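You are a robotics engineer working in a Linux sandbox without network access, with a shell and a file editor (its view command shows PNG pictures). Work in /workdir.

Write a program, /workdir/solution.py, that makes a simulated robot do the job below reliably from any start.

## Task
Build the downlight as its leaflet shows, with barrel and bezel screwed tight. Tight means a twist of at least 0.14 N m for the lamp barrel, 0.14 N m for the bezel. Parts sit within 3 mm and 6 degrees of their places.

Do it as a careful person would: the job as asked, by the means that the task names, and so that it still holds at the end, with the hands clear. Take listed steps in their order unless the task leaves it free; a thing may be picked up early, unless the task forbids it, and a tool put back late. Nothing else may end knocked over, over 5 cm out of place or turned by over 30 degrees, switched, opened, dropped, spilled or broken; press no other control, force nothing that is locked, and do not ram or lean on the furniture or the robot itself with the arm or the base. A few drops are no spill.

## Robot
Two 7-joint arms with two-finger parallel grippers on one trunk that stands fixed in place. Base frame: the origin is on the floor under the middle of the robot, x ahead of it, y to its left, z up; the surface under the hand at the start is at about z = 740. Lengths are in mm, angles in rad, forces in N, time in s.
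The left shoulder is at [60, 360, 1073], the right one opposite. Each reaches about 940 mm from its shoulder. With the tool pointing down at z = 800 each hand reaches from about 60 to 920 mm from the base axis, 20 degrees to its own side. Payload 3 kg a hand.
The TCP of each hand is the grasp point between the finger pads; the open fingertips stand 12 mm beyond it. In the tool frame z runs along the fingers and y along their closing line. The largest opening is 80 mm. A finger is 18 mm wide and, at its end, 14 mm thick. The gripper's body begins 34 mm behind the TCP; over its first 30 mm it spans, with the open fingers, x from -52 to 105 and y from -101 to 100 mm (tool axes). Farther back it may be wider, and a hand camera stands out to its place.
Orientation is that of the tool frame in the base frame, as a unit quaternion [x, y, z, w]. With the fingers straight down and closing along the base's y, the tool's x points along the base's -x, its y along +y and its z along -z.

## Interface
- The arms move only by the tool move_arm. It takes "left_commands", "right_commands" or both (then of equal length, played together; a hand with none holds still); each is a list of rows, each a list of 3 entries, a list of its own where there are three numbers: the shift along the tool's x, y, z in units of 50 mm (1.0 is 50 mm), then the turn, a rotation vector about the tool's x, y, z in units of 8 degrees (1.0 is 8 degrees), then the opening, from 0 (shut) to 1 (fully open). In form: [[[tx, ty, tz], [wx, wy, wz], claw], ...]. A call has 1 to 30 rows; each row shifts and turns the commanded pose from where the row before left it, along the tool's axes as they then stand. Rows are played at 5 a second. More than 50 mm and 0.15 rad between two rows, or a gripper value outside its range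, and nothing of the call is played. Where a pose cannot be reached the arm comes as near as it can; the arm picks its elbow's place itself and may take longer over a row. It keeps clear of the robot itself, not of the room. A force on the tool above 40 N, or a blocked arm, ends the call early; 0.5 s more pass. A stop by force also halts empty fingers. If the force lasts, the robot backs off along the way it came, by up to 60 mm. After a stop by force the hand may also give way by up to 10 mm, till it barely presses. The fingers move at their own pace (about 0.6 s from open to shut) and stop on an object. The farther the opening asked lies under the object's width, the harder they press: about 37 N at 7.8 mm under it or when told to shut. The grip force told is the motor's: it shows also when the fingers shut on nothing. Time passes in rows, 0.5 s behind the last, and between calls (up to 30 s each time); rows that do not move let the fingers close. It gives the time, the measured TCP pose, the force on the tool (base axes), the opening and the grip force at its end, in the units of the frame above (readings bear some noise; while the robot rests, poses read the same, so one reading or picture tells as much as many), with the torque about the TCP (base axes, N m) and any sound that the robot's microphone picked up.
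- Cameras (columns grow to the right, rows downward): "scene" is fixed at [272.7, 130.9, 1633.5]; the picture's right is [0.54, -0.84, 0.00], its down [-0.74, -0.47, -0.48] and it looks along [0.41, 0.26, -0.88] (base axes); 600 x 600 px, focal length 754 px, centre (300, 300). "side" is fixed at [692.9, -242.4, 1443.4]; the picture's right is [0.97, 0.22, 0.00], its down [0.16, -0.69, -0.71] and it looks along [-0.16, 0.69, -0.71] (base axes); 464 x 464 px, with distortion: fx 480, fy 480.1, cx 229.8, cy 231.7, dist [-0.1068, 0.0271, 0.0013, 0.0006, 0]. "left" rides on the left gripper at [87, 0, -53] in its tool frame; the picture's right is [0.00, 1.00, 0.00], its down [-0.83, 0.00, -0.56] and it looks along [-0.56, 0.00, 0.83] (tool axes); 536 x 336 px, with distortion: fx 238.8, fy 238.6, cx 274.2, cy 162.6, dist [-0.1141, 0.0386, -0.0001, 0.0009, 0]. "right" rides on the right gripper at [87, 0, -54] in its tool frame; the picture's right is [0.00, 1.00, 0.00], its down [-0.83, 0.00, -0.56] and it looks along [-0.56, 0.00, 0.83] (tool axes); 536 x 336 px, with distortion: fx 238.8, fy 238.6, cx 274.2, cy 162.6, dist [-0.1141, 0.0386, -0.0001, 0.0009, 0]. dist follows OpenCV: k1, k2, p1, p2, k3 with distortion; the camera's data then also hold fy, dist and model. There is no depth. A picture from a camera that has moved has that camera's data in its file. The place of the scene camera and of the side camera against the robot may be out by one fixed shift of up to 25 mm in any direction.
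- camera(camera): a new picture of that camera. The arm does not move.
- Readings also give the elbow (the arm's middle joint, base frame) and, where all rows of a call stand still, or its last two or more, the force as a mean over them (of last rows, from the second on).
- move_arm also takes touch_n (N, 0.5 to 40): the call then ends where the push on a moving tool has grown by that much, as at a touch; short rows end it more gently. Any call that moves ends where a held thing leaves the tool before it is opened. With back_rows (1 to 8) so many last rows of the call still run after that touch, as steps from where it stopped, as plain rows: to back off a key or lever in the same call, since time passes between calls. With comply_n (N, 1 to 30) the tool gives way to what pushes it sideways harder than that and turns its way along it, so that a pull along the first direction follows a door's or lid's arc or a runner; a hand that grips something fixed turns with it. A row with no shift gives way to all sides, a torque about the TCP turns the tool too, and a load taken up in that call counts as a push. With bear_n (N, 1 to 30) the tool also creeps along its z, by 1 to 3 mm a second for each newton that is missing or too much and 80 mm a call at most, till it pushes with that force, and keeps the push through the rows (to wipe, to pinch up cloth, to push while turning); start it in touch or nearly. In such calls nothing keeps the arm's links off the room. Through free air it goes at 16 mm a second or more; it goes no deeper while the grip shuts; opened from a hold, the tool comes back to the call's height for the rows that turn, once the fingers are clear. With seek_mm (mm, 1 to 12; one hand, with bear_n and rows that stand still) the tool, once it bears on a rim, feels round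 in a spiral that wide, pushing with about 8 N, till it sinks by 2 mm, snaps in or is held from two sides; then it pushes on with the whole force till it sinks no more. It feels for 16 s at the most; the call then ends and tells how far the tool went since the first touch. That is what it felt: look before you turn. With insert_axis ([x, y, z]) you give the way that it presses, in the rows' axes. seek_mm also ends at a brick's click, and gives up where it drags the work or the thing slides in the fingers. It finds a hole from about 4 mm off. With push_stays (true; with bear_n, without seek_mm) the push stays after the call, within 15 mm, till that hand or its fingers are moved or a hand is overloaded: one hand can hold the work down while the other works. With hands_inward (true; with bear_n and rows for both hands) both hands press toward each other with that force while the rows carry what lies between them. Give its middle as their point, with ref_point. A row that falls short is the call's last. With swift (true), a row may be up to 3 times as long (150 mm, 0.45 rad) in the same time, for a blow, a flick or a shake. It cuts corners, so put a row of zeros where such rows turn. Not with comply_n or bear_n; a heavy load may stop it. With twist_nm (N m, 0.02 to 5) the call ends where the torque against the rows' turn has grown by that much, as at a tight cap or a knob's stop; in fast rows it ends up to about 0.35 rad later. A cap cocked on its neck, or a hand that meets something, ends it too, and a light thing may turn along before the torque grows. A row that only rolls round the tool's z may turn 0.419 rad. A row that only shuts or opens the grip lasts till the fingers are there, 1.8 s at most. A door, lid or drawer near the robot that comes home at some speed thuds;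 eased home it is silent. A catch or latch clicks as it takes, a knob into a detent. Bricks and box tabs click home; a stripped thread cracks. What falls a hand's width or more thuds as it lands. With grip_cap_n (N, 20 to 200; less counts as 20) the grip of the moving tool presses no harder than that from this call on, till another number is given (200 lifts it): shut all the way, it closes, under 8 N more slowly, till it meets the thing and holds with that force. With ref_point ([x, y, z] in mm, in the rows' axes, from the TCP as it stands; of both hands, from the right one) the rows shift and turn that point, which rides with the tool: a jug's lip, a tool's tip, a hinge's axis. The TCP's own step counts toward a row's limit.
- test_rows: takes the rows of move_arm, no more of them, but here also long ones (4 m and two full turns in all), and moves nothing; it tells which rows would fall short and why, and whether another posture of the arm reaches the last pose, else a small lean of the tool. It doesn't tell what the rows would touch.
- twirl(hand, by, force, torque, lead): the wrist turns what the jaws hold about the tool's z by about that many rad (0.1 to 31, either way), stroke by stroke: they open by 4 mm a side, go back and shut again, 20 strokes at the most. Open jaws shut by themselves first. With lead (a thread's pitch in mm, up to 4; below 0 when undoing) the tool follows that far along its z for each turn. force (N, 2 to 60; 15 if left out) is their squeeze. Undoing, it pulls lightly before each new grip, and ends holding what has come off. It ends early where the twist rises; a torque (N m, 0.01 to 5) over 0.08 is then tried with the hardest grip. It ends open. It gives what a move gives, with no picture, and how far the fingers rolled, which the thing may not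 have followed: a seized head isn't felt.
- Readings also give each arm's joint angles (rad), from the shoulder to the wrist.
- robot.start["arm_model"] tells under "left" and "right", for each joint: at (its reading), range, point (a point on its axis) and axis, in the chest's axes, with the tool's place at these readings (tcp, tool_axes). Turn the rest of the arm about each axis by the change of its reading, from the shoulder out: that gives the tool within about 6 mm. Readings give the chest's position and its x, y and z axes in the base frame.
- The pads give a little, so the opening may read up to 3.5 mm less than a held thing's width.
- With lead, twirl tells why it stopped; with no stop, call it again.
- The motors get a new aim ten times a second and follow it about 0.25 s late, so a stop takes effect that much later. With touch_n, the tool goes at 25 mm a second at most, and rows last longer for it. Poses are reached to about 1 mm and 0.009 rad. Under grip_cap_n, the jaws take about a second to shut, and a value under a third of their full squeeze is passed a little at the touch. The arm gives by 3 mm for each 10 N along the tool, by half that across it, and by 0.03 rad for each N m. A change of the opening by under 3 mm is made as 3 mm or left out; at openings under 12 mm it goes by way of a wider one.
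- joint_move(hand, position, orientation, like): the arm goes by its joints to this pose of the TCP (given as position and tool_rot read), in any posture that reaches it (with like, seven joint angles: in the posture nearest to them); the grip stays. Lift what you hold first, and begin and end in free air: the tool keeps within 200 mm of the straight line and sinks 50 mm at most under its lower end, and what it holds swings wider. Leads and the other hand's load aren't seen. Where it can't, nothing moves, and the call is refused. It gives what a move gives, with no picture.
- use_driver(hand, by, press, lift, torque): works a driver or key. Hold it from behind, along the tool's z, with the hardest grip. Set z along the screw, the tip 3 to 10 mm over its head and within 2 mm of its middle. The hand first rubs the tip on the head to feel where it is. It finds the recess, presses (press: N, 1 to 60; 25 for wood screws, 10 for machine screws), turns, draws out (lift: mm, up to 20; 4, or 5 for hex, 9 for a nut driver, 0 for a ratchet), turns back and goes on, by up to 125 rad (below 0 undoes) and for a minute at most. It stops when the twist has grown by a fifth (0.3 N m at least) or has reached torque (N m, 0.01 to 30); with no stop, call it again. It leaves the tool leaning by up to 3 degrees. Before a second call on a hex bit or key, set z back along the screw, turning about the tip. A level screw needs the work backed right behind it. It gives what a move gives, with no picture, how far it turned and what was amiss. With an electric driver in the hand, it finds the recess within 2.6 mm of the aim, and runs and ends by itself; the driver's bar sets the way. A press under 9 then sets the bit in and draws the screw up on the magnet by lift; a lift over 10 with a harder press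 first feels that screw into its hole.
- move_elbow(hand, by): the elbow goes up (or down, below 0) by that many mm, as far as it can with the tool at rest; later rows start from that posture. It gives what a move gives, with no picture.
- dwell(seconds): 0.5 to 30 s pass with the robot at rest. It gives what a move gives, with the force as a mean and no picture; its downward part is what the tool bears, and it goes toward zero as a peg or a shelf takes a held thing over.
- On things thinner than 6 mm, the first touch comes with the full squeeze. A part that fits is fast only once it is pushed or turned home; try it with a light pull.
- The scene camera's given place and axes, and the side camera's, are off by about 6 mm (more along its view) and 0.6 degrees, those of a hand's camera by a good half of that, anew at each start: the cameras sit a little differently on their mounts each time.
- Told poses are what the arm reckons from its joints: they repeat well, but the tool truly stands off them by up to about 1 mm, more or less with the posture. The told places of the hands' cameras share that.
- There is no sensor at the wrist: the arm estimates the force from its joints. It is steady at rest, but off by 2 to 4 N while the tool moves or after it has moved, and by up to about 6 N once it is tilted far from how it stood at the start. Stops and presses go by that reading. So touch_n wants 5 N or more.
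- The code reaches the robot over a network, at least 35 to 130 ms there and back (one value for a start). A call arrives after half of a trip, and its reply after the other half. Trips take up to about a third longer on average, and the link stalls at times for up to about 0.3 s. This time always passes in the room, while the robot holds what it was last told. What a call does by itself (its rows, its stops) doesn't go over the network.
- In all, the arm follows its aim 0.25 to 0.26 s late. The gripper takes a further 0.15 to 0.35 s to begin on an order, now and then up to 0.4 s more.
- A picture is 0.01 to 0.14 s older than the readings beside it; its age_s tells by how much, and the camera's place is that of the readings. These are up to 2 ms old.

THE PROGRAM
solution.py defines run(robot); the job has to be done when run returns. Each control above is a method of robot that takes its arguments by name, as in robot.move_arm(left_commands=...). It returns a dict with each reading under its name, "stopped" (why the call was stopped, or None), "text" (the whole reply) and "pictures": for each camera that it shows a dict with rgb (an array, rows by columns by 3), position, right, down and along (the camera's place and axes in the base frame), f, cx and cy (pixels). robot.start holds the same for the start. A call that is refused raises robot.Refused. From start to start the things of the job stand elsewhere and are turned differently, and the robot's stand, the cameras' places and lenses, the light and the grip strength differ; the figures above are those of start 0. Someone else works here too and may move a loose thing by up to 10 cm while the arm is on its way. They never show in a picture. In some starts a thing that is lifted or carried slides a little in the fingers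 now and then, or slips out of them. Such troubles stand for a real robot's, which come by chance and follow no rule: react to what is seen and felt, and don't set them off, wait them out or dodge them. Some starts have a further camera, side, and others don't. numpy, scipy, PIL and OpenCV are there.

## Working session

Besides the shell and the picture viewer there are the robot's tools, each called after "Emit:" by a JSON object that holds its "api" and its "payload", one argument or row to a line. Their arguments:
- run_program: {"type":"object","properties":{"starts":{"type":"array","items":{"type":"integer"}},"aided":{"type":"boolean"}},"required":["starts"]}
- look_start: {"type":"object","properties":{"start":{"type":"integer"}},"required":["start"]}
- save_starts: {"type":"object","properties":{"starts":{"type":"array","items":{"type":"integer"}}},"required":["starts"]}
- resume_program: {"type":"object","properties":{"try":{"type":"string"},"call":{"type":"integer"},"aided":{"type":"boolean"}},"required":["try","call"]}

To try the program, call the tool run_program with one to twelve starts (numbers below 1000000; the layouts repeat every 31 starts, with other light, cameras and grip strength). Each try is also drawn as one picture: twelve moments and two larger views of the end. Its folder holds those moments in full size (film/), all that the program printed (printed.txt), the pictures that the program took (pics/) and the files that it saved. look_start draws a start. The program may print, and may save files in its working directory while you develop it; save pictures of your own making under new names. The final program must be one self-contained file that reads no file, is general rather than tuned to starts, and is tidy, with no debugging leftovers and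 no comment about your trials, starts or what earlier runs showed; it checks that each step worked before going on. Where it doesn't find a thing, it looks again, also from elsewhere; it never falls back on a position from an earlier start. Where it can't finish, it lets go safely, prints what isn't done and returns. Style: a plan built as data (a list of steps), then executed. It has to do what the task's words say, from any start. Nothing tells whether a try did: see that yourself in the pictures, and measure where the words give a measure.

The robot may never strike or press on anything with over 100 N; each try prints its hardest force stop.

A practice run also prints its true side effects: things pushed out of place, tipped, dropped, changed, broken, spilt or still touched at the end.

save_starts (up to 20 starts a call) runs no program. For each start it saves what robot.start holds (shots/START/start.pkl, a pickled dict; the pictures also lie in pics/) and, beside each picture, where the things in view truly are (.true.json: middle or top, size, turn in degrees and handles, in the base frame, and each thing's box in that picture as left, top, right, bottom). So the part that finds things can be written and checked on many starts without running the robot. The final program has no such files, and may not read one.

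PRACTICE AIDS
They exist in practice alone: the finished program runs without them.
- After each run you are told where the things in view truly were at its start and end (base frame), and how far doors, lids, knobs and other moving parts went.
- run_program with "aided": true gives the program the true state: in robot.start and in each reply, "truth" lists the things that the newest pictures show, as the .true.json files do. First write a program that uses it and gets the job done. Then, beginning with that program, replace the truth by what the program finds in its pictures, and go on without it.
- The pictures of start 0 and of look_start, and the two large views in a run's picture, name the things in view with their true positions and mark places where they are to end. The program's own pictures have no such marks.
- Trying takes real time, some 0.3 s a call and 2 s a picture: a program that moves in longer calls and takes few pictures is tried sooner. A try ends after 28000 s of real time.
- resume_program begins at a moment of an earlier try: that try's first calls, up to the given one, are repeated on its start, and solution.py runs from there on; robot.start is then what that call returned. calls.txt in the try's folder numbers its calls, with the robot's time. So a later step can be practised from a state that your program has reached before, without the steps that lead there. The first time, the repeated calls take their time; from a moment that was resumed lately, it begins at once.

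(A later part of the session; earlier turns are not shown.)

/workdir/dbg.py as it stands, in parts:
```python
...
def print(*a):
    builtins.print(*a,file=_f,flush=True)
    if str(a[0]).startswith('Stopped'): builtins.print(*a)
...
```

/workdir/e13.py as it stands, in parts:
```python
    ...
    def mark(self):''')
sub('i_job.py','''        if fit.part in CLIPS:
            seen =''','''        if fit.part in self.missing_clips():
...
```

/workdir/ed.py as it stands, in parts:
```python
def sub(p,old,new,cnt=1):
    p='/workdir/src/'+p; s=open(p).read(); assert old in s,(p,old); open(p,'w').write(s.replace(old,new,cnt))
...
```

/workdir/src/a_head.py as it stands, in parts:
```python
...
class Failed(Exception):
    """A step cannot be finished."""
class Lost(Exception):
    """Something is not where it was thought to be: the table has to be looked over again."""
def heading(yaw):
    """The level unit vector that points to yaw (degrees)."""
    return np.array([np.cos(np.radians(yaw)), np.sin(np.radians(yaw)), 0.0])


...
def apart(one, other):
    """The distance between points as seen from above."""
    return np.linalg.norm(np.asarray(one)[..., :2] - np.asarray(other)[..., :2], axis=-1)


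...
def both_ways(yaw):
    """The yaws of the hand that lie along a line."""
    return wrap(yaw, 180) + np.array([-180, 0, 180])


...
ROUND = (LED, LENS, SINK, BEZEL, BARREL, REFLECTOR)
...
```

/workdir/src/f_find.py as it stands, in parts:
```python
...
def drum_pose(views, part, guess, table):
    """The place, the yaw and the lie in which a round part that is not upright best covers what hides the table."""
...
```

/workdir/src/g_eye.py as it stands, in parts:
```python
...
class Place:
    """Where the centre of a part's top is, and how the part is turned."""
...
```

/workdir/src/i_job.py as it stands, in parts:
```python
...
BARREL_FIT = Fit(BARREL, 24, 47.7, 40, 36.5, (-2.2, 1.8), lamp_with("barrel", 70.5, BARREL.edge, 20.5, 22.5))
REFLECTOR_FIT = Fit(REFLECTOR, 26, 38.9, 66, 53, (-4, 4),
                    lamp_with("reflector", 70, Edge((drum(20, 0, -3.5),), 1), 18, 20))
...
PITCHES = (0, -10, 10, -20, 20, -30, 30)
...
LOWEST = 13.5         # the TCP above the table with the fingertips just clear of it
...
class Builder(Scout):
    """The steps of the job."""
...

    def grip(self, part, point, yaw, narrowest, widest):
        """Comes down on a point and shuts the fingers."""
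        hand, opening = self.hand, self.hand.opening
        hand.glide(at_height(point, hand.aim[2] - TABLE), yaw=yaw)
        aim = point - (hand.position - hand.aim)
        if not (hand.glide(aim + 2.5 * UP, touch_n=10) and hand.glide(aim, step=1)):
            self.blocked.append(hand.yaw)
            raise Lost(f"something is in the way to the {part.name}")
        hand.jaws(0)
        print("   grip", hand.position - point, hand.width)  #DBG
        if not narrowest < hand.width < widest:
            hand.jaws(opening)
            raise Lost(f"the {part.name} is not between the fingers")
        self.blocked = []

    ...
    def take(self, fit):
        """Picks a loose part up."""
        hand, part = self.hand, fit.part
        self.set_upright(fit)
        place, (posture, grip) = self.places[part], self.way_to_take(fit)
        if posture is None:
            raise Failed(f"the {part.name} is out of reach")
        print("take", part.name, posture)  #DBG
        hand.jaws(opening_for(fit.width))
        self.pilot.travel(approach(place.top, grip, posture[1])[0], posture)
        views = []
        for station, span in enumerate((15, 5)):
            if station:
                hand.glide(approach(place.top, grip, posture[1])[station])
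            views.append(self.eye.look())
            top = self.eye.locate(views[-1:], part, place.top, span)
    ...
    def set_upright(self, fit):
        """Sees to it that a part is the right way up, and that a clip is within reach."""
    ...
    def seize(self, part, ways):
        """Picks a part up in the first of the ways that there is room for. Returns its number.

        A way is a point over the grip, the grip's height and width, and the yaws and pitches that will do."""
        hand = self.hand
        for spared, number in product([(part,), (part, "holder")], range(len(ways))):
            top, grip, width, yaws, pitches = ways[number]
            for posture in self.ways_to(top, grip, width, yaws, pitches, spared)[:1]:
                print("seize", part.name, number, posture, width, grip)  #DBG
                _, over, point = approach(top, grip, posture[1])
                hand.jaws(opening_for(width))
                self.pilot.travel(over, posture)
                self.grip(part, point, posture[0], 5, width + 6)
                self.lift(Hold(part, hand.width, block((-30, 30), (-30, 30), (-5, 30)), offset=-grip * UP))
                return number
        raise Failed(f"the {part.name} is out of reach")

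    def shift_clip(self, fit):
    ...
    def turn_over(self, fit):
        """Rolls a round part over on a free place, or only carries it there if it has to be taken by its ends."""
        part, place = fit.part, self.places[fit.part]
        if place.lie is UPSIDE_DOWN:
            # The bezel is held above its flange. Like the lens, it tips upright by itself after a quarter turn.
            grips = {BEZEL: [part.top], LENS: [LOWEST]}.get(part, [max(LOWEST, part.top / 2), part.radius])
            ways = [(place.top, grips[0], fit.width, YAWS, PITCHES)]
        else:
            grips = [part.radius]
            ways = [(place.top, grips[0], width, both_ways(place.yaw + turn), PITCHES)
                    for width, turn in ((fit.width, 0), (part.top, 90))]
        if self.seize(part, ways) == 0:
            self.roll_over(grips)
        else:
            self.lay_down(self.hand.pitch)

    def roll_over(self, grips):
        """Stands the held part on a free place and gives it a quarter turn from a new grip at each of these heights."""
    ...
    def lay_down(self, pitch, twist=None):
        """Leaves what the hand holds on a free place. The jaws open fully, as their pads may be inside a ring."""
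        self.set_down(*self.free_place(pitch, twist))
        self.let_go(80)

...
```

```bash
cd /workdir && cat src/e_view.py src/f_find.py src/g_eye.py; cat build.sh; cat exp_check.py; cat ed.py; cat sm2.sh
```

```text
# ---------------------------------------------------------------- seeing

# A finger's outline with a margin: z in the tool frame, inner and outer y from its pad.
FINGER_OUTLINE = np.array([(17, -3, 18), (-8, -3, 22), (-25, -3, 34), (-45, -12, 40)])


class View:
    """A picture of the hand's camera.

    mount holds how that camera is off its told place: a shift (mm) and a turn (0.01 rad) along its own axes."""

    def __init__(self, picture, tcp, opening, mount):
        self.tcp, self.mount = tcp, mount
        self.place = np.array(picture["position"], float)
        self.axes = Rotation.from_matrix(np.array([picture[key] for key in ("right", "down", "along")]).T).as_matrix()
        self.focal = np.array([picture["f"], picture.get("fy", picture["f"])])
        self.centre = np.array([picture["cx"], picture["cy"]])
        self.distortion = picture.get("dist", np.zeros(5))
        self.rgb = picture["rgb"].astype(np.float32)
        red, green, blue = np.log(cv2.GaussianBlur(self.rgb, (0, 0), 0.6) + 6).transpose(2, 0, 1)
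        self.tones = np.dstack([(red + green + blue) / 3, red - blue, green - (red + blue) / 2])
        self.clear = np.ones(red.shape, np.float32)
        self.clear[[0, -1]] = self.clear[:, [0, -1]] = 0
        for side in (-1, 1):
            for low, high in ((0, 1), (1, 2), (2, 3)):
                self.hide([(x, side * (opening / 2 + y), z) for z, *ys in FINGER_OUTLINE[[low, high]] for y in ys
                           for x in (-12, 12)])

    def hide(self, corners):
        """Marks what a solid with these corners in the tool frame covers."""
        pixels = self.pixels((np.array(corners, float) - CAMERA) @ CAMERA_AXES)
        cv2.fillConvexPoly(self.clear, cv2.convexHull(pixels.round().astype(np.int32)), 0)

    def pixels(self, seen):
        """The pixels of points that are given along the camera's own axes."""
        depth = np.maximum(seen[..., 2], 0.55 * np.hypot(seen[..., 0], seen[..., 1]) + 1e-6)
        x, y = seen[..., 0] / depth, seen[..., 1] / depth
        k1, k2, p1, p2, k3 = self.distortion
        r = x * x + y * y
        gain = 1 + r * (k1 + r * (k2 + r * k3))
        bent = [x * gain + 2 * p1 * x * y + p2 * (r + 2 * x * x), y * gain + p1 * (r + 2 * y * y) + 2 * p2 * x * y]
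        return np.stack(bent, -1) * self.focal + self.centre

    def project(self, points):
        seen = (points - self.place) @ self.axes - self.mount[:3]
        return self.pixels(seen @ cv2.Rodrigues(self.mount[3:] / 100)[0])

    def sample(self, image, pixels, smooth=cv2.INTER_LINEAR):
        return cv2.remap(image, pixels.astype(np.float32), None, smooth)

    def at(self, points):
        """Lightness, warmth and greenness at a grid of points, and where they can be seen."""
        pixels = self.project(points)
        return self.sample(self.tones, pixels), self.sample(self.clear, pixels) > 0.99


def likeness(view, part, points, table):
    """How well the part's top fits round each point of a level grid: near 1 where it stands, NaN where unseen."""
    pitch = points[1, 0, 0] - points[0, 0, 0]
    tones, seen = view.at(points)
    steps = np.arange(-int(34 / pitch), int(34 / pitch) + 1) * pitch
    x, y = np.meshgrid(steps, steps, indexing="ij")
    radius, angle = np.hypot(x, y), np.arctan2(y, x)

    def mean(image, weight, sign=1.0):
        return cv2.filter2D(image, -1, (sign * weight / weight.sum()).astype(np.float32))

    down, across = (cv2.Sobel(tones, -1, *way) / (8 * pitch) for way in ((0, 1), (1, 0)))
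    energy = (down ** 2 + across ** 2).sum(-1) + 0.02 ** 2
    rims = sum(np.exp(-(radius - rim) ** 2 / 2) for rim in part.rims)
    score = (mean(seen * (down ** 2 - across ** 2).sum(-1) / energy, rims, np.cos(2 * angle))
             + mean(seen * 2 * (down * across).sum(-1) / energy, rims, np.sin(2 * angle)))
    if part.rings and seen.any():
        light = np.where(seen, tones[..., 0], np.median(tones[seen, 0]))
        light -= cv2.medianBlur((light * 45).astype(np.uint8), int(50 / pitch) * 2 + 1) / np.float32(45)
        for (inner, outer), *limits in part.rings:
            ring = (radius >= inner) & (radius <= outer)
            for image, (low, high), weight in zip((light, tones[..., 1] - table[1]), limits, (2, 5)):
                value = mean(image, ring)
                score -= weight * np.abs(value - value.clip(low, high))
    slope = apart(points, view.place) / (view.place[2] - points[..., 2])
    return np.where((mean(seen.astype(np.float32), rims) > 0.9) & (slope < 1.2), score, np.nan)


def silhouette(view, corners):
    """Points along the outline of a convex solid, and which way is outward there in the picture."""
    pixels = view.project(corners)
    first = cv2.convexHull(pixels.astype(np.float32), returnPoints=False)[:, 0]
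    second = np.roll(first, -1)
    side = pixels[second] - pixels[first]
    length = np.linalg.norm(side, axis=1)
    along = np.arange(0.5, length.sum(), 1.5)
    k = np.searchsorted(length.cumsum(), along)
    back = (length.cumsum()[k] - along) / length[k]
    points = corners[second[k]] + back[:, None] * (corners[first[k]] - corners[second[k]])
    return points, side[k, ::-1] * [1, -1] / length[k, None]


def steepest(view, edge, pixels, outward, reach):
    """Where the picture changes most across an outline, and how much (0 where no edge is seen)."""
    steps = np.arange(-reach - 0.5, reach + 0.6, 0.25)
    line = pixels[:, None] + steps[:, None] * outward[:, None]
    colour = view.sample(view.rgb, line, cv2.INTER_CUBIC)
    change = 4 * ndimage.gaussian_filter1d(colour, 2, axis=1, order=1)[:, 2:-2]
    rise = edge.contrast * change.mean(-1) if edge.contrast else np.sqrt((change ** 2).mean(-1))
    peak = rise.argmax(1).clip(1, rise.shape[1] - 2)
    before, best, after = (rise[np.arange(len(peak)), peak + k] for k in (-1, 0, 1))
    offset = steps[peak + 2] + (0.125 * (before - after) / np.minimum(before - 2 * best + after, -1e-6)).clip(-1, 1)
    good = (best > 2.5) & (best >= np.maximum(before, after)) & (view.sample(view.clear, line).min(1) > 0.99)
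    return pixels + offset[:, None] * outward, best * good


def sight(view, edge, top, yaw=0.0):
    """Fits an outline from this first guess. Returns its top's centre, its yaw and the share of it that fits."""
    for reach in (3.0, 2.0, 1.5):
        outlines = [silhouette(view, top + turned(solid, yaw)) for solid in edge.solids]
        points, outward = map(np.concatenate, zip(*outlines))
        if edge.cover is not None:
            hull = cv2.convexHull(view.project(top + edge.cover).astype(np.float32))
            bare = [cv2.pointPolygonTest(hull, pixel, True) < -1 for pixel in view.project(points).tolist()]
            points, outward = points[bare], outward[bare]
        if len(points) < 12:
            return top, yaw, 0.0
        found, strength = steepest(view, edge, view.project(points), outward, reach)
        weight = np.sqrt(strength.clip(0, 15) / 15)

        def misses(change):
            moved = view.project(top + np.r_[change[:2], 0] + turned(points - top, change[2]))
            return np.r_[(((moved - found) * outward).sum(1) + change[3]) * weight, change / edge.slack]

        fit = least_squares(misses, np.zeros(4), loss="cauchy", f_scale=0.25)
        top, yaw = top + np.r_[fit.x[:2], 0], yaw + fit.x[2]
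    return top, yaw, np.mean((strength > 0) & (np.abs(fit.fun[:-4]) < 0.5))


def adjust(groups, mount=None):
    """Places things from where they were sighted, and the camera on its mount too if that is given.

    A group is a thing's expected top and its sightings, each a view and a pixel."""
    tops = np.array([top for top, _ in groups])

    def misses(values):
        shifts, prior = values[:tops.size].reshape(-1, 3), []
        if mount is not None:
            mount[:] = values[tops.size:]
            prior = mount / [15, 15, 15, 2, 2, 2]
        seen = [view.project(top) - pixel for top, (_, sightings) in zip(tops + shifts, groups)
                for view, pixel in sightings]
        return np.r_[np.ravel(seen), 0.25 * shifts[:, 2], prior]

    first = np.r_[np.zeros(tops.size), [] if mount is None else mount]
    fit = least_squares(misses, first, loss="soft_l1", f_scale=0.4)
    misses(fit.x)
    return tops + fit.x[:tops.size].reshape(-1, 3)


def paddles(view, points, table):
    """The orange paddles that are wholly seen on a level grid, each as the points that it covers."""
    tones, seen = view.at(points)
    _, warm, green = (tones - table).transpose(2, 0, 1)
    labels, count = ndimage.label(seen & (warm / 2 - green > 0.42) & (warm / 2 + green > 0.1))
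    cut = labels[ndimage.binary_dilation(~seen, iterations=2, border_value=1)]
    cell = (points[1, 0, 0] - points[0, 0, 0]) ** 2
    patches = [points[labels == label] for label in range(1, count + 1) if label not in cut]
    return [patch for patch in patches if 100 < len(patch) * cell < 650]


def overlap(one, other):
    """How far the hulls of two sets of pixels are the same, from 0 to 1."""
    one, other = (cv2.convexHull(pixels.astype(np.float32)) for pixels in (one, other))
    return 2 * cv2.intersectConvexConvex(one, other)[0] / (cv2.contourArea(one) + cv2.contourArea(other))


def clip_pose(views, paddle, table):
    """The yaw and the lie that best explain the outline of a clip's paddle and the grey of its steel."""
    poses = list(product(range(-180, 180, 3), CLIP_LIES))
    axes = Rotation.from_euler("ZYX", [(yaw, lie.tilt, lie.roll) for yaw, lie in poses], degrees=True).as_matrix()
    corners, steel = (paddle + np.einsum("nij,kj->nki", axes, shape) for shape in (PADDLE, STEEL))
    score = -len(views) / 20 * np.abs([paddle[2] - TABLE - lie.height for _, lie in poses])
    for view in views:
        for patch in paddles(view, grid(paddle, 22, 0.5, paddle[2] - TABLE), table):
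            outline = cv2.convexHull(view.project(patch).astype(np.float32))
            score += [3 * overlap(outline, pixels) for pixels in view.project(corners)]
        tones, seen = view.at(steel)
        light, warm, _ = (tones - table).transpose(2, 0, 1)
        score += (seen * (light > -1) * (-warm / 0.15).clip(0, 1)).mean(1)
    print("   lies", paddle, score.reshape(-1, 5).max(0) / len(views), poses[score.argmax()])  #DBG
    return poses[score.argmax()]


def drum_pose(views, part, guess, table):
    """The place, the yaw and the lie in which a round part that is not upright best covers what hides the table."""
    weights = [view.clear * (2 * ndimage.binary_fill_holes(~is_bare(view.tones - table)) - 1) for view in views]

    def misfit(values, corners):
        total = 0
        for view, weight in zip(views, weights):
            pixels = view.project(at_height(values, 0) + turned(corners, 5 * values[2])).round().astype(np.int32)
            total -= (weight * cv2.fillConvexPoly(np.zeros(weight.shape, np.uint8), cv2.convexHull(pixels), 1)).sum()
        return total

    shapes = {UPSIDE_DOWN: drum(part.radius, 0, part.top),
              ON_ITS_SIDE: drum(part.radius, -part.top / 2, part.top / 2)[:, ::-1] + part.radius * UP}
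    fits = []
    for lie, yaw in product(shapes, range(0, 180, 30)):
        simplex = np.r_[guess[:2], yaw / 5] + 5 * np.eye(4, 3)
        options = {"initial_simplex": simplex, "xatol": 0.5, "fatol": 20}
        fits.append((minimize(misfit, simplex[0], (shapes[lie],), "Nelder-Mead", options=options), lie))
    best, lie = min(fits, key=lambda fit: fit[0].fun)
    return at_height(best.x, part.top), 5 * best.x[2], lie


def sharpness(views, top, radius):
    """How much the pictures change across a circle round a part's top."""
    ring = top + np.multiply.outer([radius - 0.25, radius + 0.25], SPOKES)
    return np.mean([np.median(np.linalg.norm(np.subtract(*view.at(ring)[0]), axis=-1)) for view in views])


def clip_yaw(views, paddle, table):
    """Which way the paddle of a clip in its brown holder points: away from the holder."""
    yaws = np.arange(-180, 180, 1.0)
    plate = block(np.arange(-102, 9, 3), np.arange(-21, 22, 3), [0])
    points = at_height(paddle, 5) + np.array([turned(plate, yaw) for yaw in yaws])
    score = np.zeros(len(yaws))
    for view in views:
        tones, seen = view.at(points)
        score += (seen * ((tones[..., 1] - table[1]).clip(0.1, 0.3) - 0.15)).sum(1)
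    return yaws[ndimage.gaussian_filter1d(score, 2, mode="wrap").argmax()]


def holes_yaw(view, top):
    """The line through the LED module's two dark holes."""
    angles = np.arange(0, 360, 2)
    tones, _ = view.at(top + np.multiply.outer([11, 12, 13], [heading(angle) for angle in angles]))
    light = tones[..., 0].mean(0)
    dark = (np.median(light) - light - 0.08).clip(0)
    return np.angle((dark ** 2 * np.exp(2j * np.radians(angles))).sum(), deg=True) / 2


def pockets_yaw(views, top, guesses):
    """The line through the heat sink's two pockets."""
    yaws, shares = np.array([sight(view, POCKETS, top, guess)[1:] for view in views for guess in guesses]).T
    votes = (np.abs(wrap(yaws[:, None] - yaws, 180)) < 2) * shares ** 6 + 1e-12
    best = votes.sum(1).argmax()
    return yaws[best] + np.average(wrap(yaws - yaws[best], 180), weights=votes[best])


def edge_pattern(tones):
    """The directions of the edges in a patch, whatever their strength and sign."""
    down, across = (cv2.Sobel(tones, -1, *way) / 8 for way in ((0, 1), (1, 0)))
    energy = (down ** 2 + across ** 2).sum(-1) + 0.015 ** 2
    pattern = np.array([(down ** 2 - across ** 2).sum(-1), 2 * (down * across).sum(-1)]) / energy
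    return pattern - pattern.mean((1, 2), keepdims=True)


def slide(before, now, face):
    """How far a held part has slid down between two pictures. face is a grid over its top in the first one."""
    first = edge_pattern(before.sample(before.tones, before.project(face)))
    drops = np.arange(-2, 14, 0.2)
    score = np.array([(first * edge_pattern(now.sample(now.tones, before.project(face - drop * UP)))).sum()
                      for drop in drops])
    score *= 1 - drops / 80   # of two drops that fit about as well, the lesser is likelier
    print("    slide", round(drops[score.argmax()], 1), round(score.max() / (first ** 2).sum(), 2), round(score[abs(drops - drops[score.argmax()]) > 1.5].max() / score.max(), 2))  #DBG
    return drops[score.argmax()]


@dataclass
class Place:
    """Where the centre of a part's top is, and how the part is turned."""
    top: np.ndarray
    yaw: float = 0.0
    lie: Lie = LEVEL   # None for a part that may have fallen and has yet to be examined

    def settled(self):
        """Whether a clip is as high as its lie would have it."""
        return abs(self.top[2] - TABLE - self.lie.height) < 3

    def level_pitch(self, yaw, pitch):
        """The hand's pitch at which the part is level, once gripped at this yaw and pitch."""
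        return pitch + self.lie.tilt * np.cos(np.radians(yaw - self.yaw))


class Eye:
    """Takes pictures with the hand's camera and finds parts in them."""

    def __init__(self, hand):
        self.hand = hand
        self.mount = np.zeros(6)   # shared by all views, so that calibrating corrects the earlier ones too
        self.shift = np.zeros(3)
        self.table = None          # the tones of the bare table

    def look(self):
        hand = self.hand
        view = View(hand.robot.camera(camera="left")["pictures"]["left"], hand.position, hand.width, self.mount)
        view.place = view.place - self.shift
        if hand.hold:
            view.hide(hand.hold.corners)
        if self.table is None:
            tones, seen = view.at(grid((580, 320), 100, 4, 0))
            self.table = np.median(tones[seen], 0)
        return view

    def align(self, views):
        """Takes out the fixed shift between the told places of the camera and of the TCP."""
        terms = np.concatenate([np.c_[view.axes, np.eye(3)] for view in views] + [[0.3 * np.eye(6)[5]]])
        levers = np.concatenate([view.place - view.tcp for view in views] + [[0]])
        shift = np.linalg.lstsq(terms, levers, rcond=None)[0][3:]
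        self.shift = self.shift + shift
        for view in views:
            view.place = view.place - shift

    def sightings(self, views, part, guess, span):
        """Each view that shows the part within span of the guess, with the pixel of its top's centre."""
        points = grid(guess, span + 52, 1.5, guess[2] - TABLE)
        found = []
        for view in views:
            score = np.nan_to_num(likeness(view, part, points, self.table), nan=-1) * (apart(points, guess) < span)
            if score.max() > 0.15:
                top, _, share = sight(view, part.edge, points.reshape(-1, 3)[score.argmax()])
                if share > max(0.4, 0.9 - score.max()):
                    found.append((view, view.project(top)))
            print("     sight", part.name, round(score.max(), 2), (round(share, 2), top) if score.max() > .15 else None)  #DBG
        return found

    def locate(self, views, part, guess, span=15):
        """The centre of the part's top near the guess, or None."""
        if part in CLIPS:
            points = grid(guess, span + 20, 0.4, guess[2] - TABLE)
            found = [(view, view.project(patch.mean(0))) for view in views
                     for patch in paddles(view, points, self.table) if apart(patch.mean(0), guess) < span]
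        else:
            found = self.sightings(views, part, guess, span)
        return adjust([(guess, found)])[0] if found else None

    def place_of(self, views, part, guess):
        """Where a part near the guess is and how it lies, or None."""
        if part in CLIPS:
            paddle = self.locate(views, part, guess, 22)
            return None if paddle is None else Place(paddle, *clip_pose(views, paddle, self.table))
        found = self.sightings(views, part, guess, 22)
        top = adjust([(guess, found)])[0]
        foot_up = part.foot and sharpness(views, top, part.foot[0]) > 1.5 * sharpness(views, top, part.foot[1])
        print("   upright?", len(found), len(views), top - guess, [round(sharpness(views, top, r), 3) for r in part.foot])  #DBG
        if len(found) > len(views) / 2 and abs(top[2] - guess[2]) < 2 and not foot_up:
            return Place(at_height(top, part.top))
        return Place(*drum_pose(views, part, top, self.table))

    def search(self, views, part, room, taken):
        """Where on the table the views agree best on the part, away from the taken places, or None."""
        points = room.area(350, 1.5, part.top)
        scores = np.array([likeness(view, part, points, self.table) for view in views])
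        seen = np.isfinite(scores)
        peaks = ndimage.maximum_filter(np.nan_to_num(scores, nan=-9), (1, 9, 9))
        agreed = ndimage.uniform_filter((peaks * seen).sum(0) / (seen.sum(0) + 0.3), 5) * room.on_table(points)
        for place in taken:
            agreed[apart(points, place) < 35] = 0
        print("   search", part.name, round(agreed.max(), 2), points.reshape(-1, 3)[agreed.argmax()])  #DBG
        return points.reshape(-1, 3)[agreed.argmax()] if agreed.max() > 0.4 else None

    def search_stray(self, views, room):
        """Where something that the room does not know of hides the table, or None."""
        points = room.area(350, 3, 14)
        looks = [view.at(points) for view in views]
        hidden = sum(seen & ~is_bare(tones - self.table) for tones, seen in looks)
        share = hidden / (sum(seen for _, seen in looks) + 0.3) * room.on_table(points)
        for name in room.posts:
            share[share > 0] *= room.gap(points[share > 0], [name]) > 3
        bulk = ndimage.gaussian_filter(share ** 2, 3.5)
        print("   stray", round(bulk.max(), 2), points.reshape(-1, 3)[bulk.argmax()])  #DBG
        return points.reshape(-1, 3)[bulk.argmax()] if bulk.max() > 0.45 else None

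    def search_paddles(self, views, room):
        """The middles of the paddles on the table, those that most views agree on first."""
        points = room.area(350, 1.5, 15)
        seen = [(view, patch.mean(0)) for view in views for patch in paddles(view, points, self.table)]
        seen, found = [(view, spot) for view, spot in seen if room.on_table(spot)], []
        while seen:
            guesses = [view.place + (spot - view.place) * (view.place[2] - TABLE - height) / (view.place[2] - spot[2])
                       for view, spot in seen for height in (15, 5, 25, 10, 20, 30)]
            near = np.array([[np.linalg.norm(view.project(guess) - view.project(spot)) for view, spot in seen]
                             for guess in guesses])
            best = (8 - near).clip(0).sum(1).argmax()
            agreeing = [(view, view.project(spot)) for (view, spot), miss in zip(seen, near[best]) if miss < 8]
            found.append(adjust([(guesses[best], agreeing)])[0])
            print("   paddle at", found[-1], len(agreeing))  #DBG
            seen = [sighting for sighting, miss in zip(seen, near[best]) if miss >= 8]
        return found
#!/bin/bash
# ./build.sh -> final file; ./build.sh dbg.py -> with debug lines and wrapper
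cd /workdir
if [ $# = 0 ]; then cat src/[a-z]_*.py | grep -v '#DBG$' > solution.py; else cat src/[a-z]_*.py "$@" > solution.py; fi
python3 -m py_compile solution.py; wc -l solution.py


_blind = {CLIPS[0]: 2, CLIPS[1]: 2}
_locate = Eye.locate
def _locate2(self, views, part, guess, span=15):
    if span == 12 and _blind.get(part):
        _blind[part] -= 1
        print("BLIND", part.name)
        return None
    return _locate(self, views, part, guess, span)
Eye.locate = _locate2
_seize, _ends = Builder.seize, set()
def _seize2(self, part, ways):
    if part in ROUND and part not in _ends and len(ways) == 2:
        _ends.add(part)
        print("BY ENDS", part.name)
        return _seize(self, part, ways[1:]) + 1
    return _seize(self, part, ways)
Builder.seize = _seize2
_done = set()
def _spoil(b, fit):
    part = fit.part
    if part in _done:
        b.set_upright(fit)
        print("RIGHTED", part.name, b.places[part])
        return
    b.take(fit)
    _done.add(part)
    b.roll_over([max(LOWEST, part.top / 2)])
    raise Lost("overturned on purpose")
PLAN = PLAN[:5] + [("barrel", _spoil, BARREL_FIT), ("reflector", _spoil, REFLECTOR_FIT)]
def sub(p,old,new,cnt=1):
    p='/workdir/src/'+p; s=open(p).read(); assert old in s,(p,old); open(p,'w').write(s.replace(old,new,cnt))
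def between(p,a,b,new):
    p='/workdir/src/'+p; s=open(p).read(); i=s.index(a); j=s.index(b,i) if b else len(s); open(p,'w').write(s[:i]+new+s[j:])
#!/bin/bash
# short summary of a run
echo "#### $1"
grep -v '^     sight\|search\|^       \|^survey\|^     pic\|seen\|paddle\|yaw [-0-9.]*$\|grip\|  lamp\|moved\|turned\|^==\|^Step\|give\|Twist' runs/$1/out.txt | sed 's/Place(top=array//; s/  */ /g' | awk '/^ feel/{printf "{%s,%s:%s}", $2,$3,$4; next} /^ slide/{ if ($2>0.9||$2<-0.9||$3<0.3) printf "<s%s %s>", $2,$3; next} /^stroke/{printf "%s ", $2; next} /^put/{printf "put "; next} /^take/{printf "\n%s ", $0; next} /^tighten/{printf "T%s:%s/%s ", $2,$3,$5; next} /^screw/{printf "\n%s ", $0; next} {print substr($0,1,170)}'; echo
```

```bash
cd /workdir && ls runs | tail -5; ls runs/043*; ./sm2.sh 043_106 2>/dev/null | tail -50 || true
```

```text
042_start106
042_start107
043_start103
043_start106
043_start24
runs/043_start103:
calls.pkl
calls.txt
film
film.png
log.pkl
out.txt
pics
printed.txt
solution.py

runs/043_start106:
calls.pkl
calls.txt
film
film.png
log.pkl
out.txt
pics
printed.txt
solution.py

runs/043_start24:
calls.pkl
calls.txt
film
film.png
log.pkl
out.txt
pics
printed.txt
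solution.py
#### 043_106
```

```bash
cd /workdir && ./sm2.sh 043_start106 | tail -50; tail -60 runs/043_start106/out.txt | cut -c1-200
```

```text
#### 043_start106
room 544.0 815.8928571428571 428.0
mount heat sink [-3.18 -1.55 1.15 -0.38 0.13 -0.07] [ 0.99 0.22 -0.33] 6 [0.14 0.14]
 Looking again: the heat sink is not where it was.
mount heat sink [-3.31 -0.12 1.56 -0.04 0.13 0.02] [ 0.9 0.15 -0.22] 6 [0.14 0.2 0.13 0.71 0.15 0.87]
site [-18.0, -30.0, 10.0, -8.0, 6.0, 5.0] (array([655.89, 174. , 780. ]), 120) 20.0

take first clip [63. 10. -0.5] put {0.0,0.0:-0.2}BLIND first clip
BLIND first clip
 Looking again: the first clip does not sit in its pocket.

take second clip [63. 0. -0.5] put {0.0,0.0:9.9}{-0.9,0.0:9.8}{0.9,0.0:-0.1}BLIND second clip
BLIND second clip
 Looking again: the second clip does not sit in its pocket.

take barrel [45. 0. -0.5] lay down [585.89 379. 740. ] [-45. 0. -0.5]
 stray 0.79 [583.89 378. 754. ]
 upright? 0 3 [0. 0. 0.] [0.025, 0.02]
examined barrel ([586.01, 377.92, 774. ]), yaw=135.52751239143785, lie=Lie(height=0, tilt=0, roll=90))
BY ENDS barrel
seize barrel 0 [45.53 0. -0.5 ] 34 24
 Looking again: the barrel is not between the fingers.
 stray 0.79 [586.89 378. 754. ]
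 upright? 0 3 [0. 0. 0.] [0.026, 0.019]
examined barrel ([586.26, 377.16, 774. ]), yaw=136.67900303694702, lie=Lie(height=0, tilt=0, roll=90))
seize barrel 0 [-43.32 0. -0.5 ] 47.7 24
lay down [585.89 379. 740. ] [-45. 0. -0.5]
 upright? 3 3 [-0.12 0.32 0.29] [0.089, 0.006]
examined barrel ([585.39, 379.78, 774. ]), yaw=-8.335918268948824, lie=Lie(height=0, tilt=0, roll=180))
seize barrel 0 [ 0. 0. -0.5] 47.7 17.0
lay down [585.89 379. 740. ] [-45. 0. -0.5]
 upright? 3 3 [-2.33 2.45 0.56] [0.024, 0.103]
examined barrel ([582.97, 382.85, 774. ]), yaw=0.0, lie=Lie(height=20, tilt=0, roll=0))
RIGHTED barrel ([582.97, 382.85, 774. ]), yaw=0.0, lie=Lie(height=20, tilt=0, roll=0))

take reflector [-45. 0. -0.5] lay down [485.89 204. 740. ] [-135. 0. -0.5]
 stray 0.61 [499.89 195. 754. ]
 upright? 0 3 [0. 0. 0.] []
examined reflector ([498.35, 197.5 , 760. ]), yaw=43.272530061753386, lie=Lie(height=0, tilt=0, roll=90))
BY ENDS reflector
seize reflector 0 [-46.73 0. -0.5 ] 20 20
lay down [610.89 279. 740. ] [-90. 0. -0.5]
 upright? 0 3 [0. 0. 0.] []
examined reflector ([643.94, 200.31, 760. ]), yaw=132.3091903476077, lie=Lie(height=0, tilt=0, roll=90))
Stopped: the reflector is out of reach. Not done: reflector.

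   paddle at [600.06 199.56 767.07] 3
   paddle at [710.97 185.99 766.93] 3
   search LED module 0.86 [556.89 151.5  747.5 ]
   search lens 0.71 [586.89  39.   752.  ]
   search bezel 0.83 [508.89 310.5  761.  ]
   search barrel 0.75 [583.89 385.5  774.  ]
   search reflector 0.15 [486.39 187.5  760.  ]
     sight LED module 0.91 (0.96, array([554.98, 150.34, 747.5 ]))
     sight LED module 0.93 (1.0, array([554.27, 151.52, 747.5 ]))
     sight LED module 0.93 (1.0, array([554.76, 151.39, 747.5 ]))
     sight LED module 0.91 (0.98, array([554.88, 151.25, 747.5 ]))
     sight lens -0.0 None
     sight lens -0.0 None
     sight lens 0.93 (1.0, array([586.58,  42.65, 752.  ]))
     sight lens -0.0 None
     sight bezel 0.92 (0.86, array([508.76, 313.05, 761.  ]))
     sight bezel 0.91 (0.81, array([508.46, 313.59, 761.  ]))
     sight bezel -0.0 None
     sight bezel 0.93 (0.93, array([507.5 , 314.14, 761.  ]))
     sight barrel 0.84 (1.0, array([583.34, 382.28, 774.  ]))
     sight barrel 0.17 (0.37, array([580.  , 373.79, 774.  ]))
     sight barrel 0.81 (1.0, array([583.57, 382.88, 774.  ]))
     sight barrel 0.84 (0.97, array([583.22, 382.78, 774.  ]))
   paddle at [600.06 199.56 767.07] 3
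   paddle at [710.97 185.99 766.93] 3
   stray 0.61 [499.89 195.   754.  ]
survey {'LED module': (array([554.78, 151.37, 747.5 ]), 0.0), 'lens': (array([586.58,  42.65, 752.  ]), 0.0), 'bezel': (array([507.89, 313.72, 761.  ]), 0.0), 'barrel': (array([583.36, 382.54, 774.  ]
     pic 80 call 573 ('sink', 655, 193, 763, -7, 0) ('clip', 609, 199, 762, 173, 4) ('clip', 701, 187, 762, -7, 4)
     pic 81 call 576 ('sink', 655, 193, 763, -7, 0) ('clip', 609, 199, 762, 173, 4) ('clip', 701, 187, 762, -7, 4)
     pic 82 call 579 ('sink', 655, 193, 763, -7, 0) ('clip', 609, 199, 762, 173, 4) ('clip', 701, 187, 762, -7, 4)
     sight reflector 0.14 None
     sight reflector 0.34 (0.43, array([495.64, 198.09, 760.  ]))
     sight reflector 0.42 (0.34, array([497.78, 195.78, 760.  ]))
   upright? 0 3 [0. 0. 0.] []
examined reflector Place(top=array([498.35, 197.5 , 760.  ]), yaw=43.272530061753386, lie=Lie(height=0, tilt=0, roll=90))
BY ENDS reflector
seize reflector 0 [-46.73   0.    -0.5 ] 20 20
   grip [ 0.65 -0.2   1.8 ] 8.6
lay down [610.89 279.   740.  ] [-90.    0.   -0.5]
       -2.2 [0.01 0.   3.1 ] [-1.7 -0.1 -0.4]
       -1.0 [-0.19 -0.5   1.6 ] [-1.3 -0.4 -0.5]
       0.2 [ 0.21 -0.2   0.1 ] [-1.3  0.1 -0.6]
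       1.4 [-0.09 -0.1  -1.1 ] [-1.3  0.   0. ]
       2.6 [ 0.11  0.   -2.2 ] [-1.4  0.1 -0.1]
       3.8 [-0.09  0.2  -3.1 ] [-1.6  0.  -0.3]
       5.0 [-0.09  0.2  -4.3 ] [-1.3  0.  -0.4]
       6.2 [-0.09  0.2  -5.5 ] [-1.   0.  -0.6]
       7.4 [-0.19  0.1  -6.8 ] [-1.  -0.1 -0.9]
       8.6 [-0.09  0.1  -7.6 ] [-0.7 -0.1 -0.8]
       9.8 [-0.09  0.1  -7.8 ] [-1.1  0.   1.9]
     pic 83 call 608 ('sink', 655, 193, 763, -7, 0) ('clip', 609, 199, 762, 173, 4) ('clip', 701, 187, 762, -7, 4) ('reflector', 567, 258, 831, -95, 87)
     pic 84 call 611 ('sink', 655, 193, 763, -7, 0) ('clip', 609, 198, 762, 173, 4) ('clip', 701, 188, 762, -7, 4)
     pic 85 call 614 ('sink', 655, 193, 763, -7, 0) ('clip', 609, 198, 762, 173, 4) ('clip', 701, 188, 762, -7, 4)
     sight reflector -0.0 None
     sight reflector -0.0 None
     sight reflector -0.0 None
   upright? 0 3 [0. 0. 0.] []
examined reflector Place(top=array([643.94, 200.31, 760.  ]), yaw=132.3091903476077, lie=Lie(height=0, tilt=0, roll=90))
Stopped: the reflector is out of reach. Not done: reflector.
     pic 86 call 615 ('sink', 655, 193, 763, -7, 0) ('clip', 609, 198, 762, 173, 4) ('clip', 701, 188, 762, -7, 4)
```

```bash
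cd /workdir && cp -r src src_v6 && python3 - <<'EOF'
from ed import *
sub('i_job.py', '''            grips = [part.radius]
            ways = [(place.top, grips[0], width, both_ways(place.yaw + turn), PITCHES)
                    for width, turn in ((fit.width, 0), (part.top, 90))]
''', '''            # By its ends it is taken at its wall, which keeps the pads out of its bore.
            grips, wall = [part.radius], (part.radius - 3) * heading(place.yaw + 90)
            ways = [(place.top, part.radius, fit.width, both_ways(place.yaw), PITCHES)] + [
                (place.top + side * wall, part.radius, part.top, both_ways(place.yaw + 90), PITCHES) for side in (-1, 1)]
''')
sub('g_eye.py', '''        return Place(*drum_pose(views, part, top, self.table))
''', '''        place = Place(*drum_pose(views, part, top, self.table))
        return place if apart(place.top, guess) < 45 else None
''')
sub('i_job.py', '''        if posture is None:
            raise Failed(f"the {part.name} is out of reach")
''', '''        if posture is None:
            raise self.out_of_reach(part)
''')
sub('i_job.py', '''                return number
        raise Failed(f"the {part.name} is out of reach")
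''', '''                return number
        raise self.out_of_reach(part)
''')
sub('i_job.py', '''    def grip(self, part, point, yaw, narrowest, widest):
''', '''    def out_of_reach(self, part):
        """The trouble to raise when no way to a part is left. After a new look, all ways count again."""
        self.blocked = []
        return Lost(f"the {part.name} is out of reach")

    def grip(self, part, point, yaw, narrowest, widest):
''')
sub('i_job.py', '''        """Leaves what the hand holds on a free place. The jaws open fully, as their pads may be inside a ring."""''', '''        """Leaves what the hand holds on a free place, opening the jaws fully as it may tip over."""''')
EOF
awk 'length>120' src/*.py | grep -v DBG
cat > exp_ends.py <<'EOF'

_seize, _ends = Builder.seize, {}
def _seize2(self, part, ways):
    if part in ROUND and _ends.get(part, 0) < 2 and len(ways) == 3:
        _ends[part] = _ends.get(part, 0) + 1
        print("BY ENDS", part.name)
        return _seize(self, part, ways[1:] if _ends[part] == 1 else ways[:0:-1]) + 1
    return _seize(self, part, ways)
Builder.seize = _seize2
_done = set()
def _spoil(b, fit):
    part = fit.part
    if part in _done:
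        b.set_upright(fit)
        print("RIGHTED", part.name, b.places[part])
        return
    b.take(fit)
    _done.add(part)
    b.roll_over([max(LOWEST, part.top / 2)])
    raise Lost("overturned on purpose")
PLAN = PLAN[:3] + [("barrel", _spoil, BARREL_FIT), ("reflector", _spoil, REFLECTOR_FIT)]
EOF
./build.sh exp_ends.py dbg.py
```

```text
                (place.top + side * wall, part.radius, part.top, both_ways(place.yaw + 90), PITCHES) for side in (-1, 1)]
1738 solution.py
```

```bash
cd /workdir && python3 - <<'EOF'
from ed import *
sub('i_job.py', '''            grips, wall = [part.radius], (part.radius - 3) * heading(place.yaw + 90)
            ways = [(place.top, part.radius, fit.width, both_ways(place.yaw), PITCHES)] + [
                (place.top + side * wall, part.radius, part.top, both_ways(place.yaw + 90), PITCHES) for side in (-1, 1)]
''', '''            grips, wall = [part.radius], (part.radius - 3) * heading(place.yaw + 90)
            ways = [(place.top + side * wall, part.radius, width, both_ways(place.yaw + turn), PITCHES)
                    for side, width, turn in ((0, fit.width, 0), (-1, part.top, 90), (1, part.top, 90))]
''')
EOF
awk 'length>120' src/*.py | grep -v DBG; ./build.sh exp_ends.py dbg.py
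```

```text
1738 solution.py
```

Emit:
{"api": "run_program", "payload": {
  "starts": [106,103,24],
  "aided": true
}}

```text
start 106: the program ran to its end; ended at 756 s after 636 calls; force stops 0; side effects: none; picture: runs/044_start106/film.png
truly, at the start (base frame, mm): heat sink middle [668.0, 124.0, 763.0], turned -10.0 degrees; led module middle [555.0, 152.0, 744.0], turned 72.0 degrees; spring clip middle [683.0, 380.0, 754.0], turned -117.0 degrees; spring clip middle [718.0, 448.0, 754.0], turned 63.0 degrees; reflector middle [547.0, 221.0, 750.0], turned 72.0 degrees; frosted lens middle [587.0, 43.0, 746.0], turned -17.0 degrees; lamp barrel middle [689.0, 269.0, 757.0], turned -148.0 degrees; bezel middle [508.0, 314.0, 750.0], turned 3.0 degrees; green plug middle [592.0, -22.0, 746.0], turned 90.0 degrees; yellow plug middle [644.0, -22.0, 746.0], turned 90.0 degrees; red plug middle [540.0, -22.0, 746.0], turned 90.0 degrees; blue plug middle [488.0, -22.0, 746.0], turned 90.0 degrees; clip holder middle [700.0, 414.0, 748.0], turned -117.0 degrees; wiring chart middle [1007.0, -215.0, 933.0], turned -90.0 degrees
truly, at the end (base frame, mm): heat sink middle [665.0, 164.0, 763.0], turned -31.0 degrees; led module middle [555.0, 152.0, 744.0], turned 72.0 degrees; spring clip middle [683.0, 380.0, 754.0], turned -117.0 degrees; spring clip middle [718.0, 448.0, 754.0], turned 63.0 degrees; reflector middle [582.0, 381.0, 750.0], turned 137.0 degrees; frosted lens middle [587.0, 43.0, 746.0], turned -17.0 degrees; lamp barrel middle [659.0, 283.0, 757.0], turned -66.0 degrees; bezel middle [508.0, 314.0, 750.0], turned 3.0 degrees; clip holder middle [700.0, 414.0, 748.0], turned -117.0 degrees; downlight leaflet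 middle [908.0, 279.0, 873.0], turned -87.0 degrees

start 103: the program ran to its end; ended at 955 s after 755 calls; force stops 0; side effects: none; picture: runs/044_start103/film.png
truly, at the start (base frame, mm): heat sink middle [497.0, 58.0, 763.0], turned 55.0 degrees; led module middle [544.0, 311.0, 744.0], turned -106.0 degrees; spring clip middle [620.0, 335.0, 754.0], turned -100.0 degrees; spring clip middle [634.0, 411.0, 754.0], turned 80.0 degrees; reflector middle [410.0, 251.0, 750.0], turned 79.0 degrees; frosted lens middle [376.0, 466.0, 746.0], turned 139.0 degrees; lamp barrel middle [625.0, 500.0, 757.0], turned -176.0 degrees; bezel middle [564.0, 206.0, 750.0], turned 66.0 degrees; blue plug middle [388.0, -22.0, 746.0], turned 90.0 degrees; red plug middle [440.0, -22.0, 746.0], turned 90.0 degrees; clip holder middle [627.0, 373.0, 748.0], turned -100.0 degrees; green plug middle [492.0, -22.0, 746.0], turned 90.0 degrees; yellow plug middle [544.0, -22.0, 746.0], turned 90.0 degrees
truly, at the end (base frame, mm): heat sink middle [425.0, 162.0, 763.0], turned 29.0 degrees; led module middle [544.0, 311.0, 744.0], turned -106.0 degrees; spring clip middle [620.0, 335.0, 754.0], turned -100.0 degrees; spring clip middle [634.0, 411.0, 754.0], turned 80.0 degrees; reflector middle [657.0, 196.0, 750.0], turned -89.0 degrees; frosted lens middle [376.0, 466.0, 746.0], turned 139.0 degrees; lamp barrel middle [431.0, 354.0, 757.0], turned -176.0 degrees; bezel middle [564.0, 206.0, 750.0], turned 66.0 degrees; downlight leaflet middle [857.0, 273.0, 873.0], turned -81.0 degrees; clip holder middle [627.0, 373.0, 748.0], turned -100.0 degrees; yellow plug middle [544.0, -22.0, 746.0], turned 90.0 degrees; green plug middle [492.0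, -22.0, 746.0], turned 90.0 degrees; red plug middle [440.0, -22.0, 746.0], turned 90.0 degrees; blue plug middle [388.0, -22.0, 746.0], turned 90.0 degrees; brown mailer left inner wall middle [493.0, -577.0, 741.0], turned to 0.0 degrees (shut 90.0, open 0.0); socket lid middle [672.0, -555.0, 794.0], turned to -0.0 degrees (shut 0.0, open 115.0)
truly, parts that move: brown mailer left inner wall turns from 90 (shut) to 0 (open) degrees: 0 at the start, 0 to 0 on the way, 0 at the end; socket lid turns from 0 (shut) to 115 (open) degrees: -0 at the start, -0 to -0 on the way, -0 at the end

start 24: the program ran to its end; ended at 1199 s after 963 calls; force stops 0; side effects: none; picture: runs/044_start24/film.png
truly, at the start (base frame, mm): heat sink middle [567.0, 479.0, 763.0], turned 126.0 degrees; led module middle [477.0, 433.0, 744.0], turned 34.0 degrees; spring clip middle [672.0, 373.0, 754.0], turned -97.0 degrees; spring clip middle [681.0, 449.0, 754.0], turned 83.0 degrees; reflector middle [562.0, 354.0, 750.0], turned -144.0 degrees; frosted lens middle [513.0, 228.0, 746.0], turned 157.0 degrees; lamp barrel middle [629.0, 186.0, 757.0], turned 101.0 degrees; bezel middle [683.0, 282.0, 750.0], turned -151.0 degrees; red plug middle [490.0, 28.0, 746.0], turned 90.0 degrees; blue plug middle [438.0, 28.0, 746.0], turned 90.0 degrees; green plug middle [542.0, 28.0, 746.0], turned 90.0 degrees; yellow plug middle [594.0, 28.0, 746.0], turned 90.0 degrees
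truly, at the end (base frame, mm): heat sink middle [451.0, 318.0, 763.0], turned 60.0 degrees; led module middle [477.0, 433.0, 744.0], turned 34.0 degrees; spring clip middle [672.0, 373.0, 754.0], turned -97.0 degrees; spring clip middle [681.0, 449.0, 754.0], turned 83.0 degrees; reflector middle [549.0, 353.0, 750.0], turned 162.0 degrees; frosted lens middle [513.0, 228.0, 746.0], turned 157.0 degrees; lamp barrel middle [604.0, 205.0, 757.0], turned 51.0 degrees; bezel middle [683.0, 282.0, 750.0], turned -151.0 degrees; clip holder middle [676.0, 411.0, 748.0], turned -97.0 degrees; downlight leaflet middle [875.0, 282.0, 873.0], turned -96.0 degrees; green plug middle [542.0, 28.0, 746.0], turned 90.0 degrees; yellow plug middle [594.0, 28.0, 746.0], turned 90.0 degrees; red plug middle [490.0, 28.0, 746.0], turned 90.0 degrees; blue plug middle [438.0, 28.0, 746.0], turned 90.0 degrees; brown mailer left inner wall middle [543.0, -527.0, 741.0], turned to 0.0 degrees (shut 90.0, open 0.0); brown mailer left wall top middle [543.0, -564.0, 741.0], turned to 0.0 degrees (shut 90.0, open 0.0)
truly, parts that move: socket lid turns from 0 (shut) to 115 (open) degrees: -0 at the start, -0 to -0 on the way, -0 at the end; brown mailer left inner wall turns from 90 (shut) to 0 (open) degrees: 0 at the start, 0 to 0 on the way, 0 at the end; brown mailer left wall top turns from 90 (shut) to 0 (open) degrees: 0 at the start, 0 to 0 on the way, 0 at the end
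```

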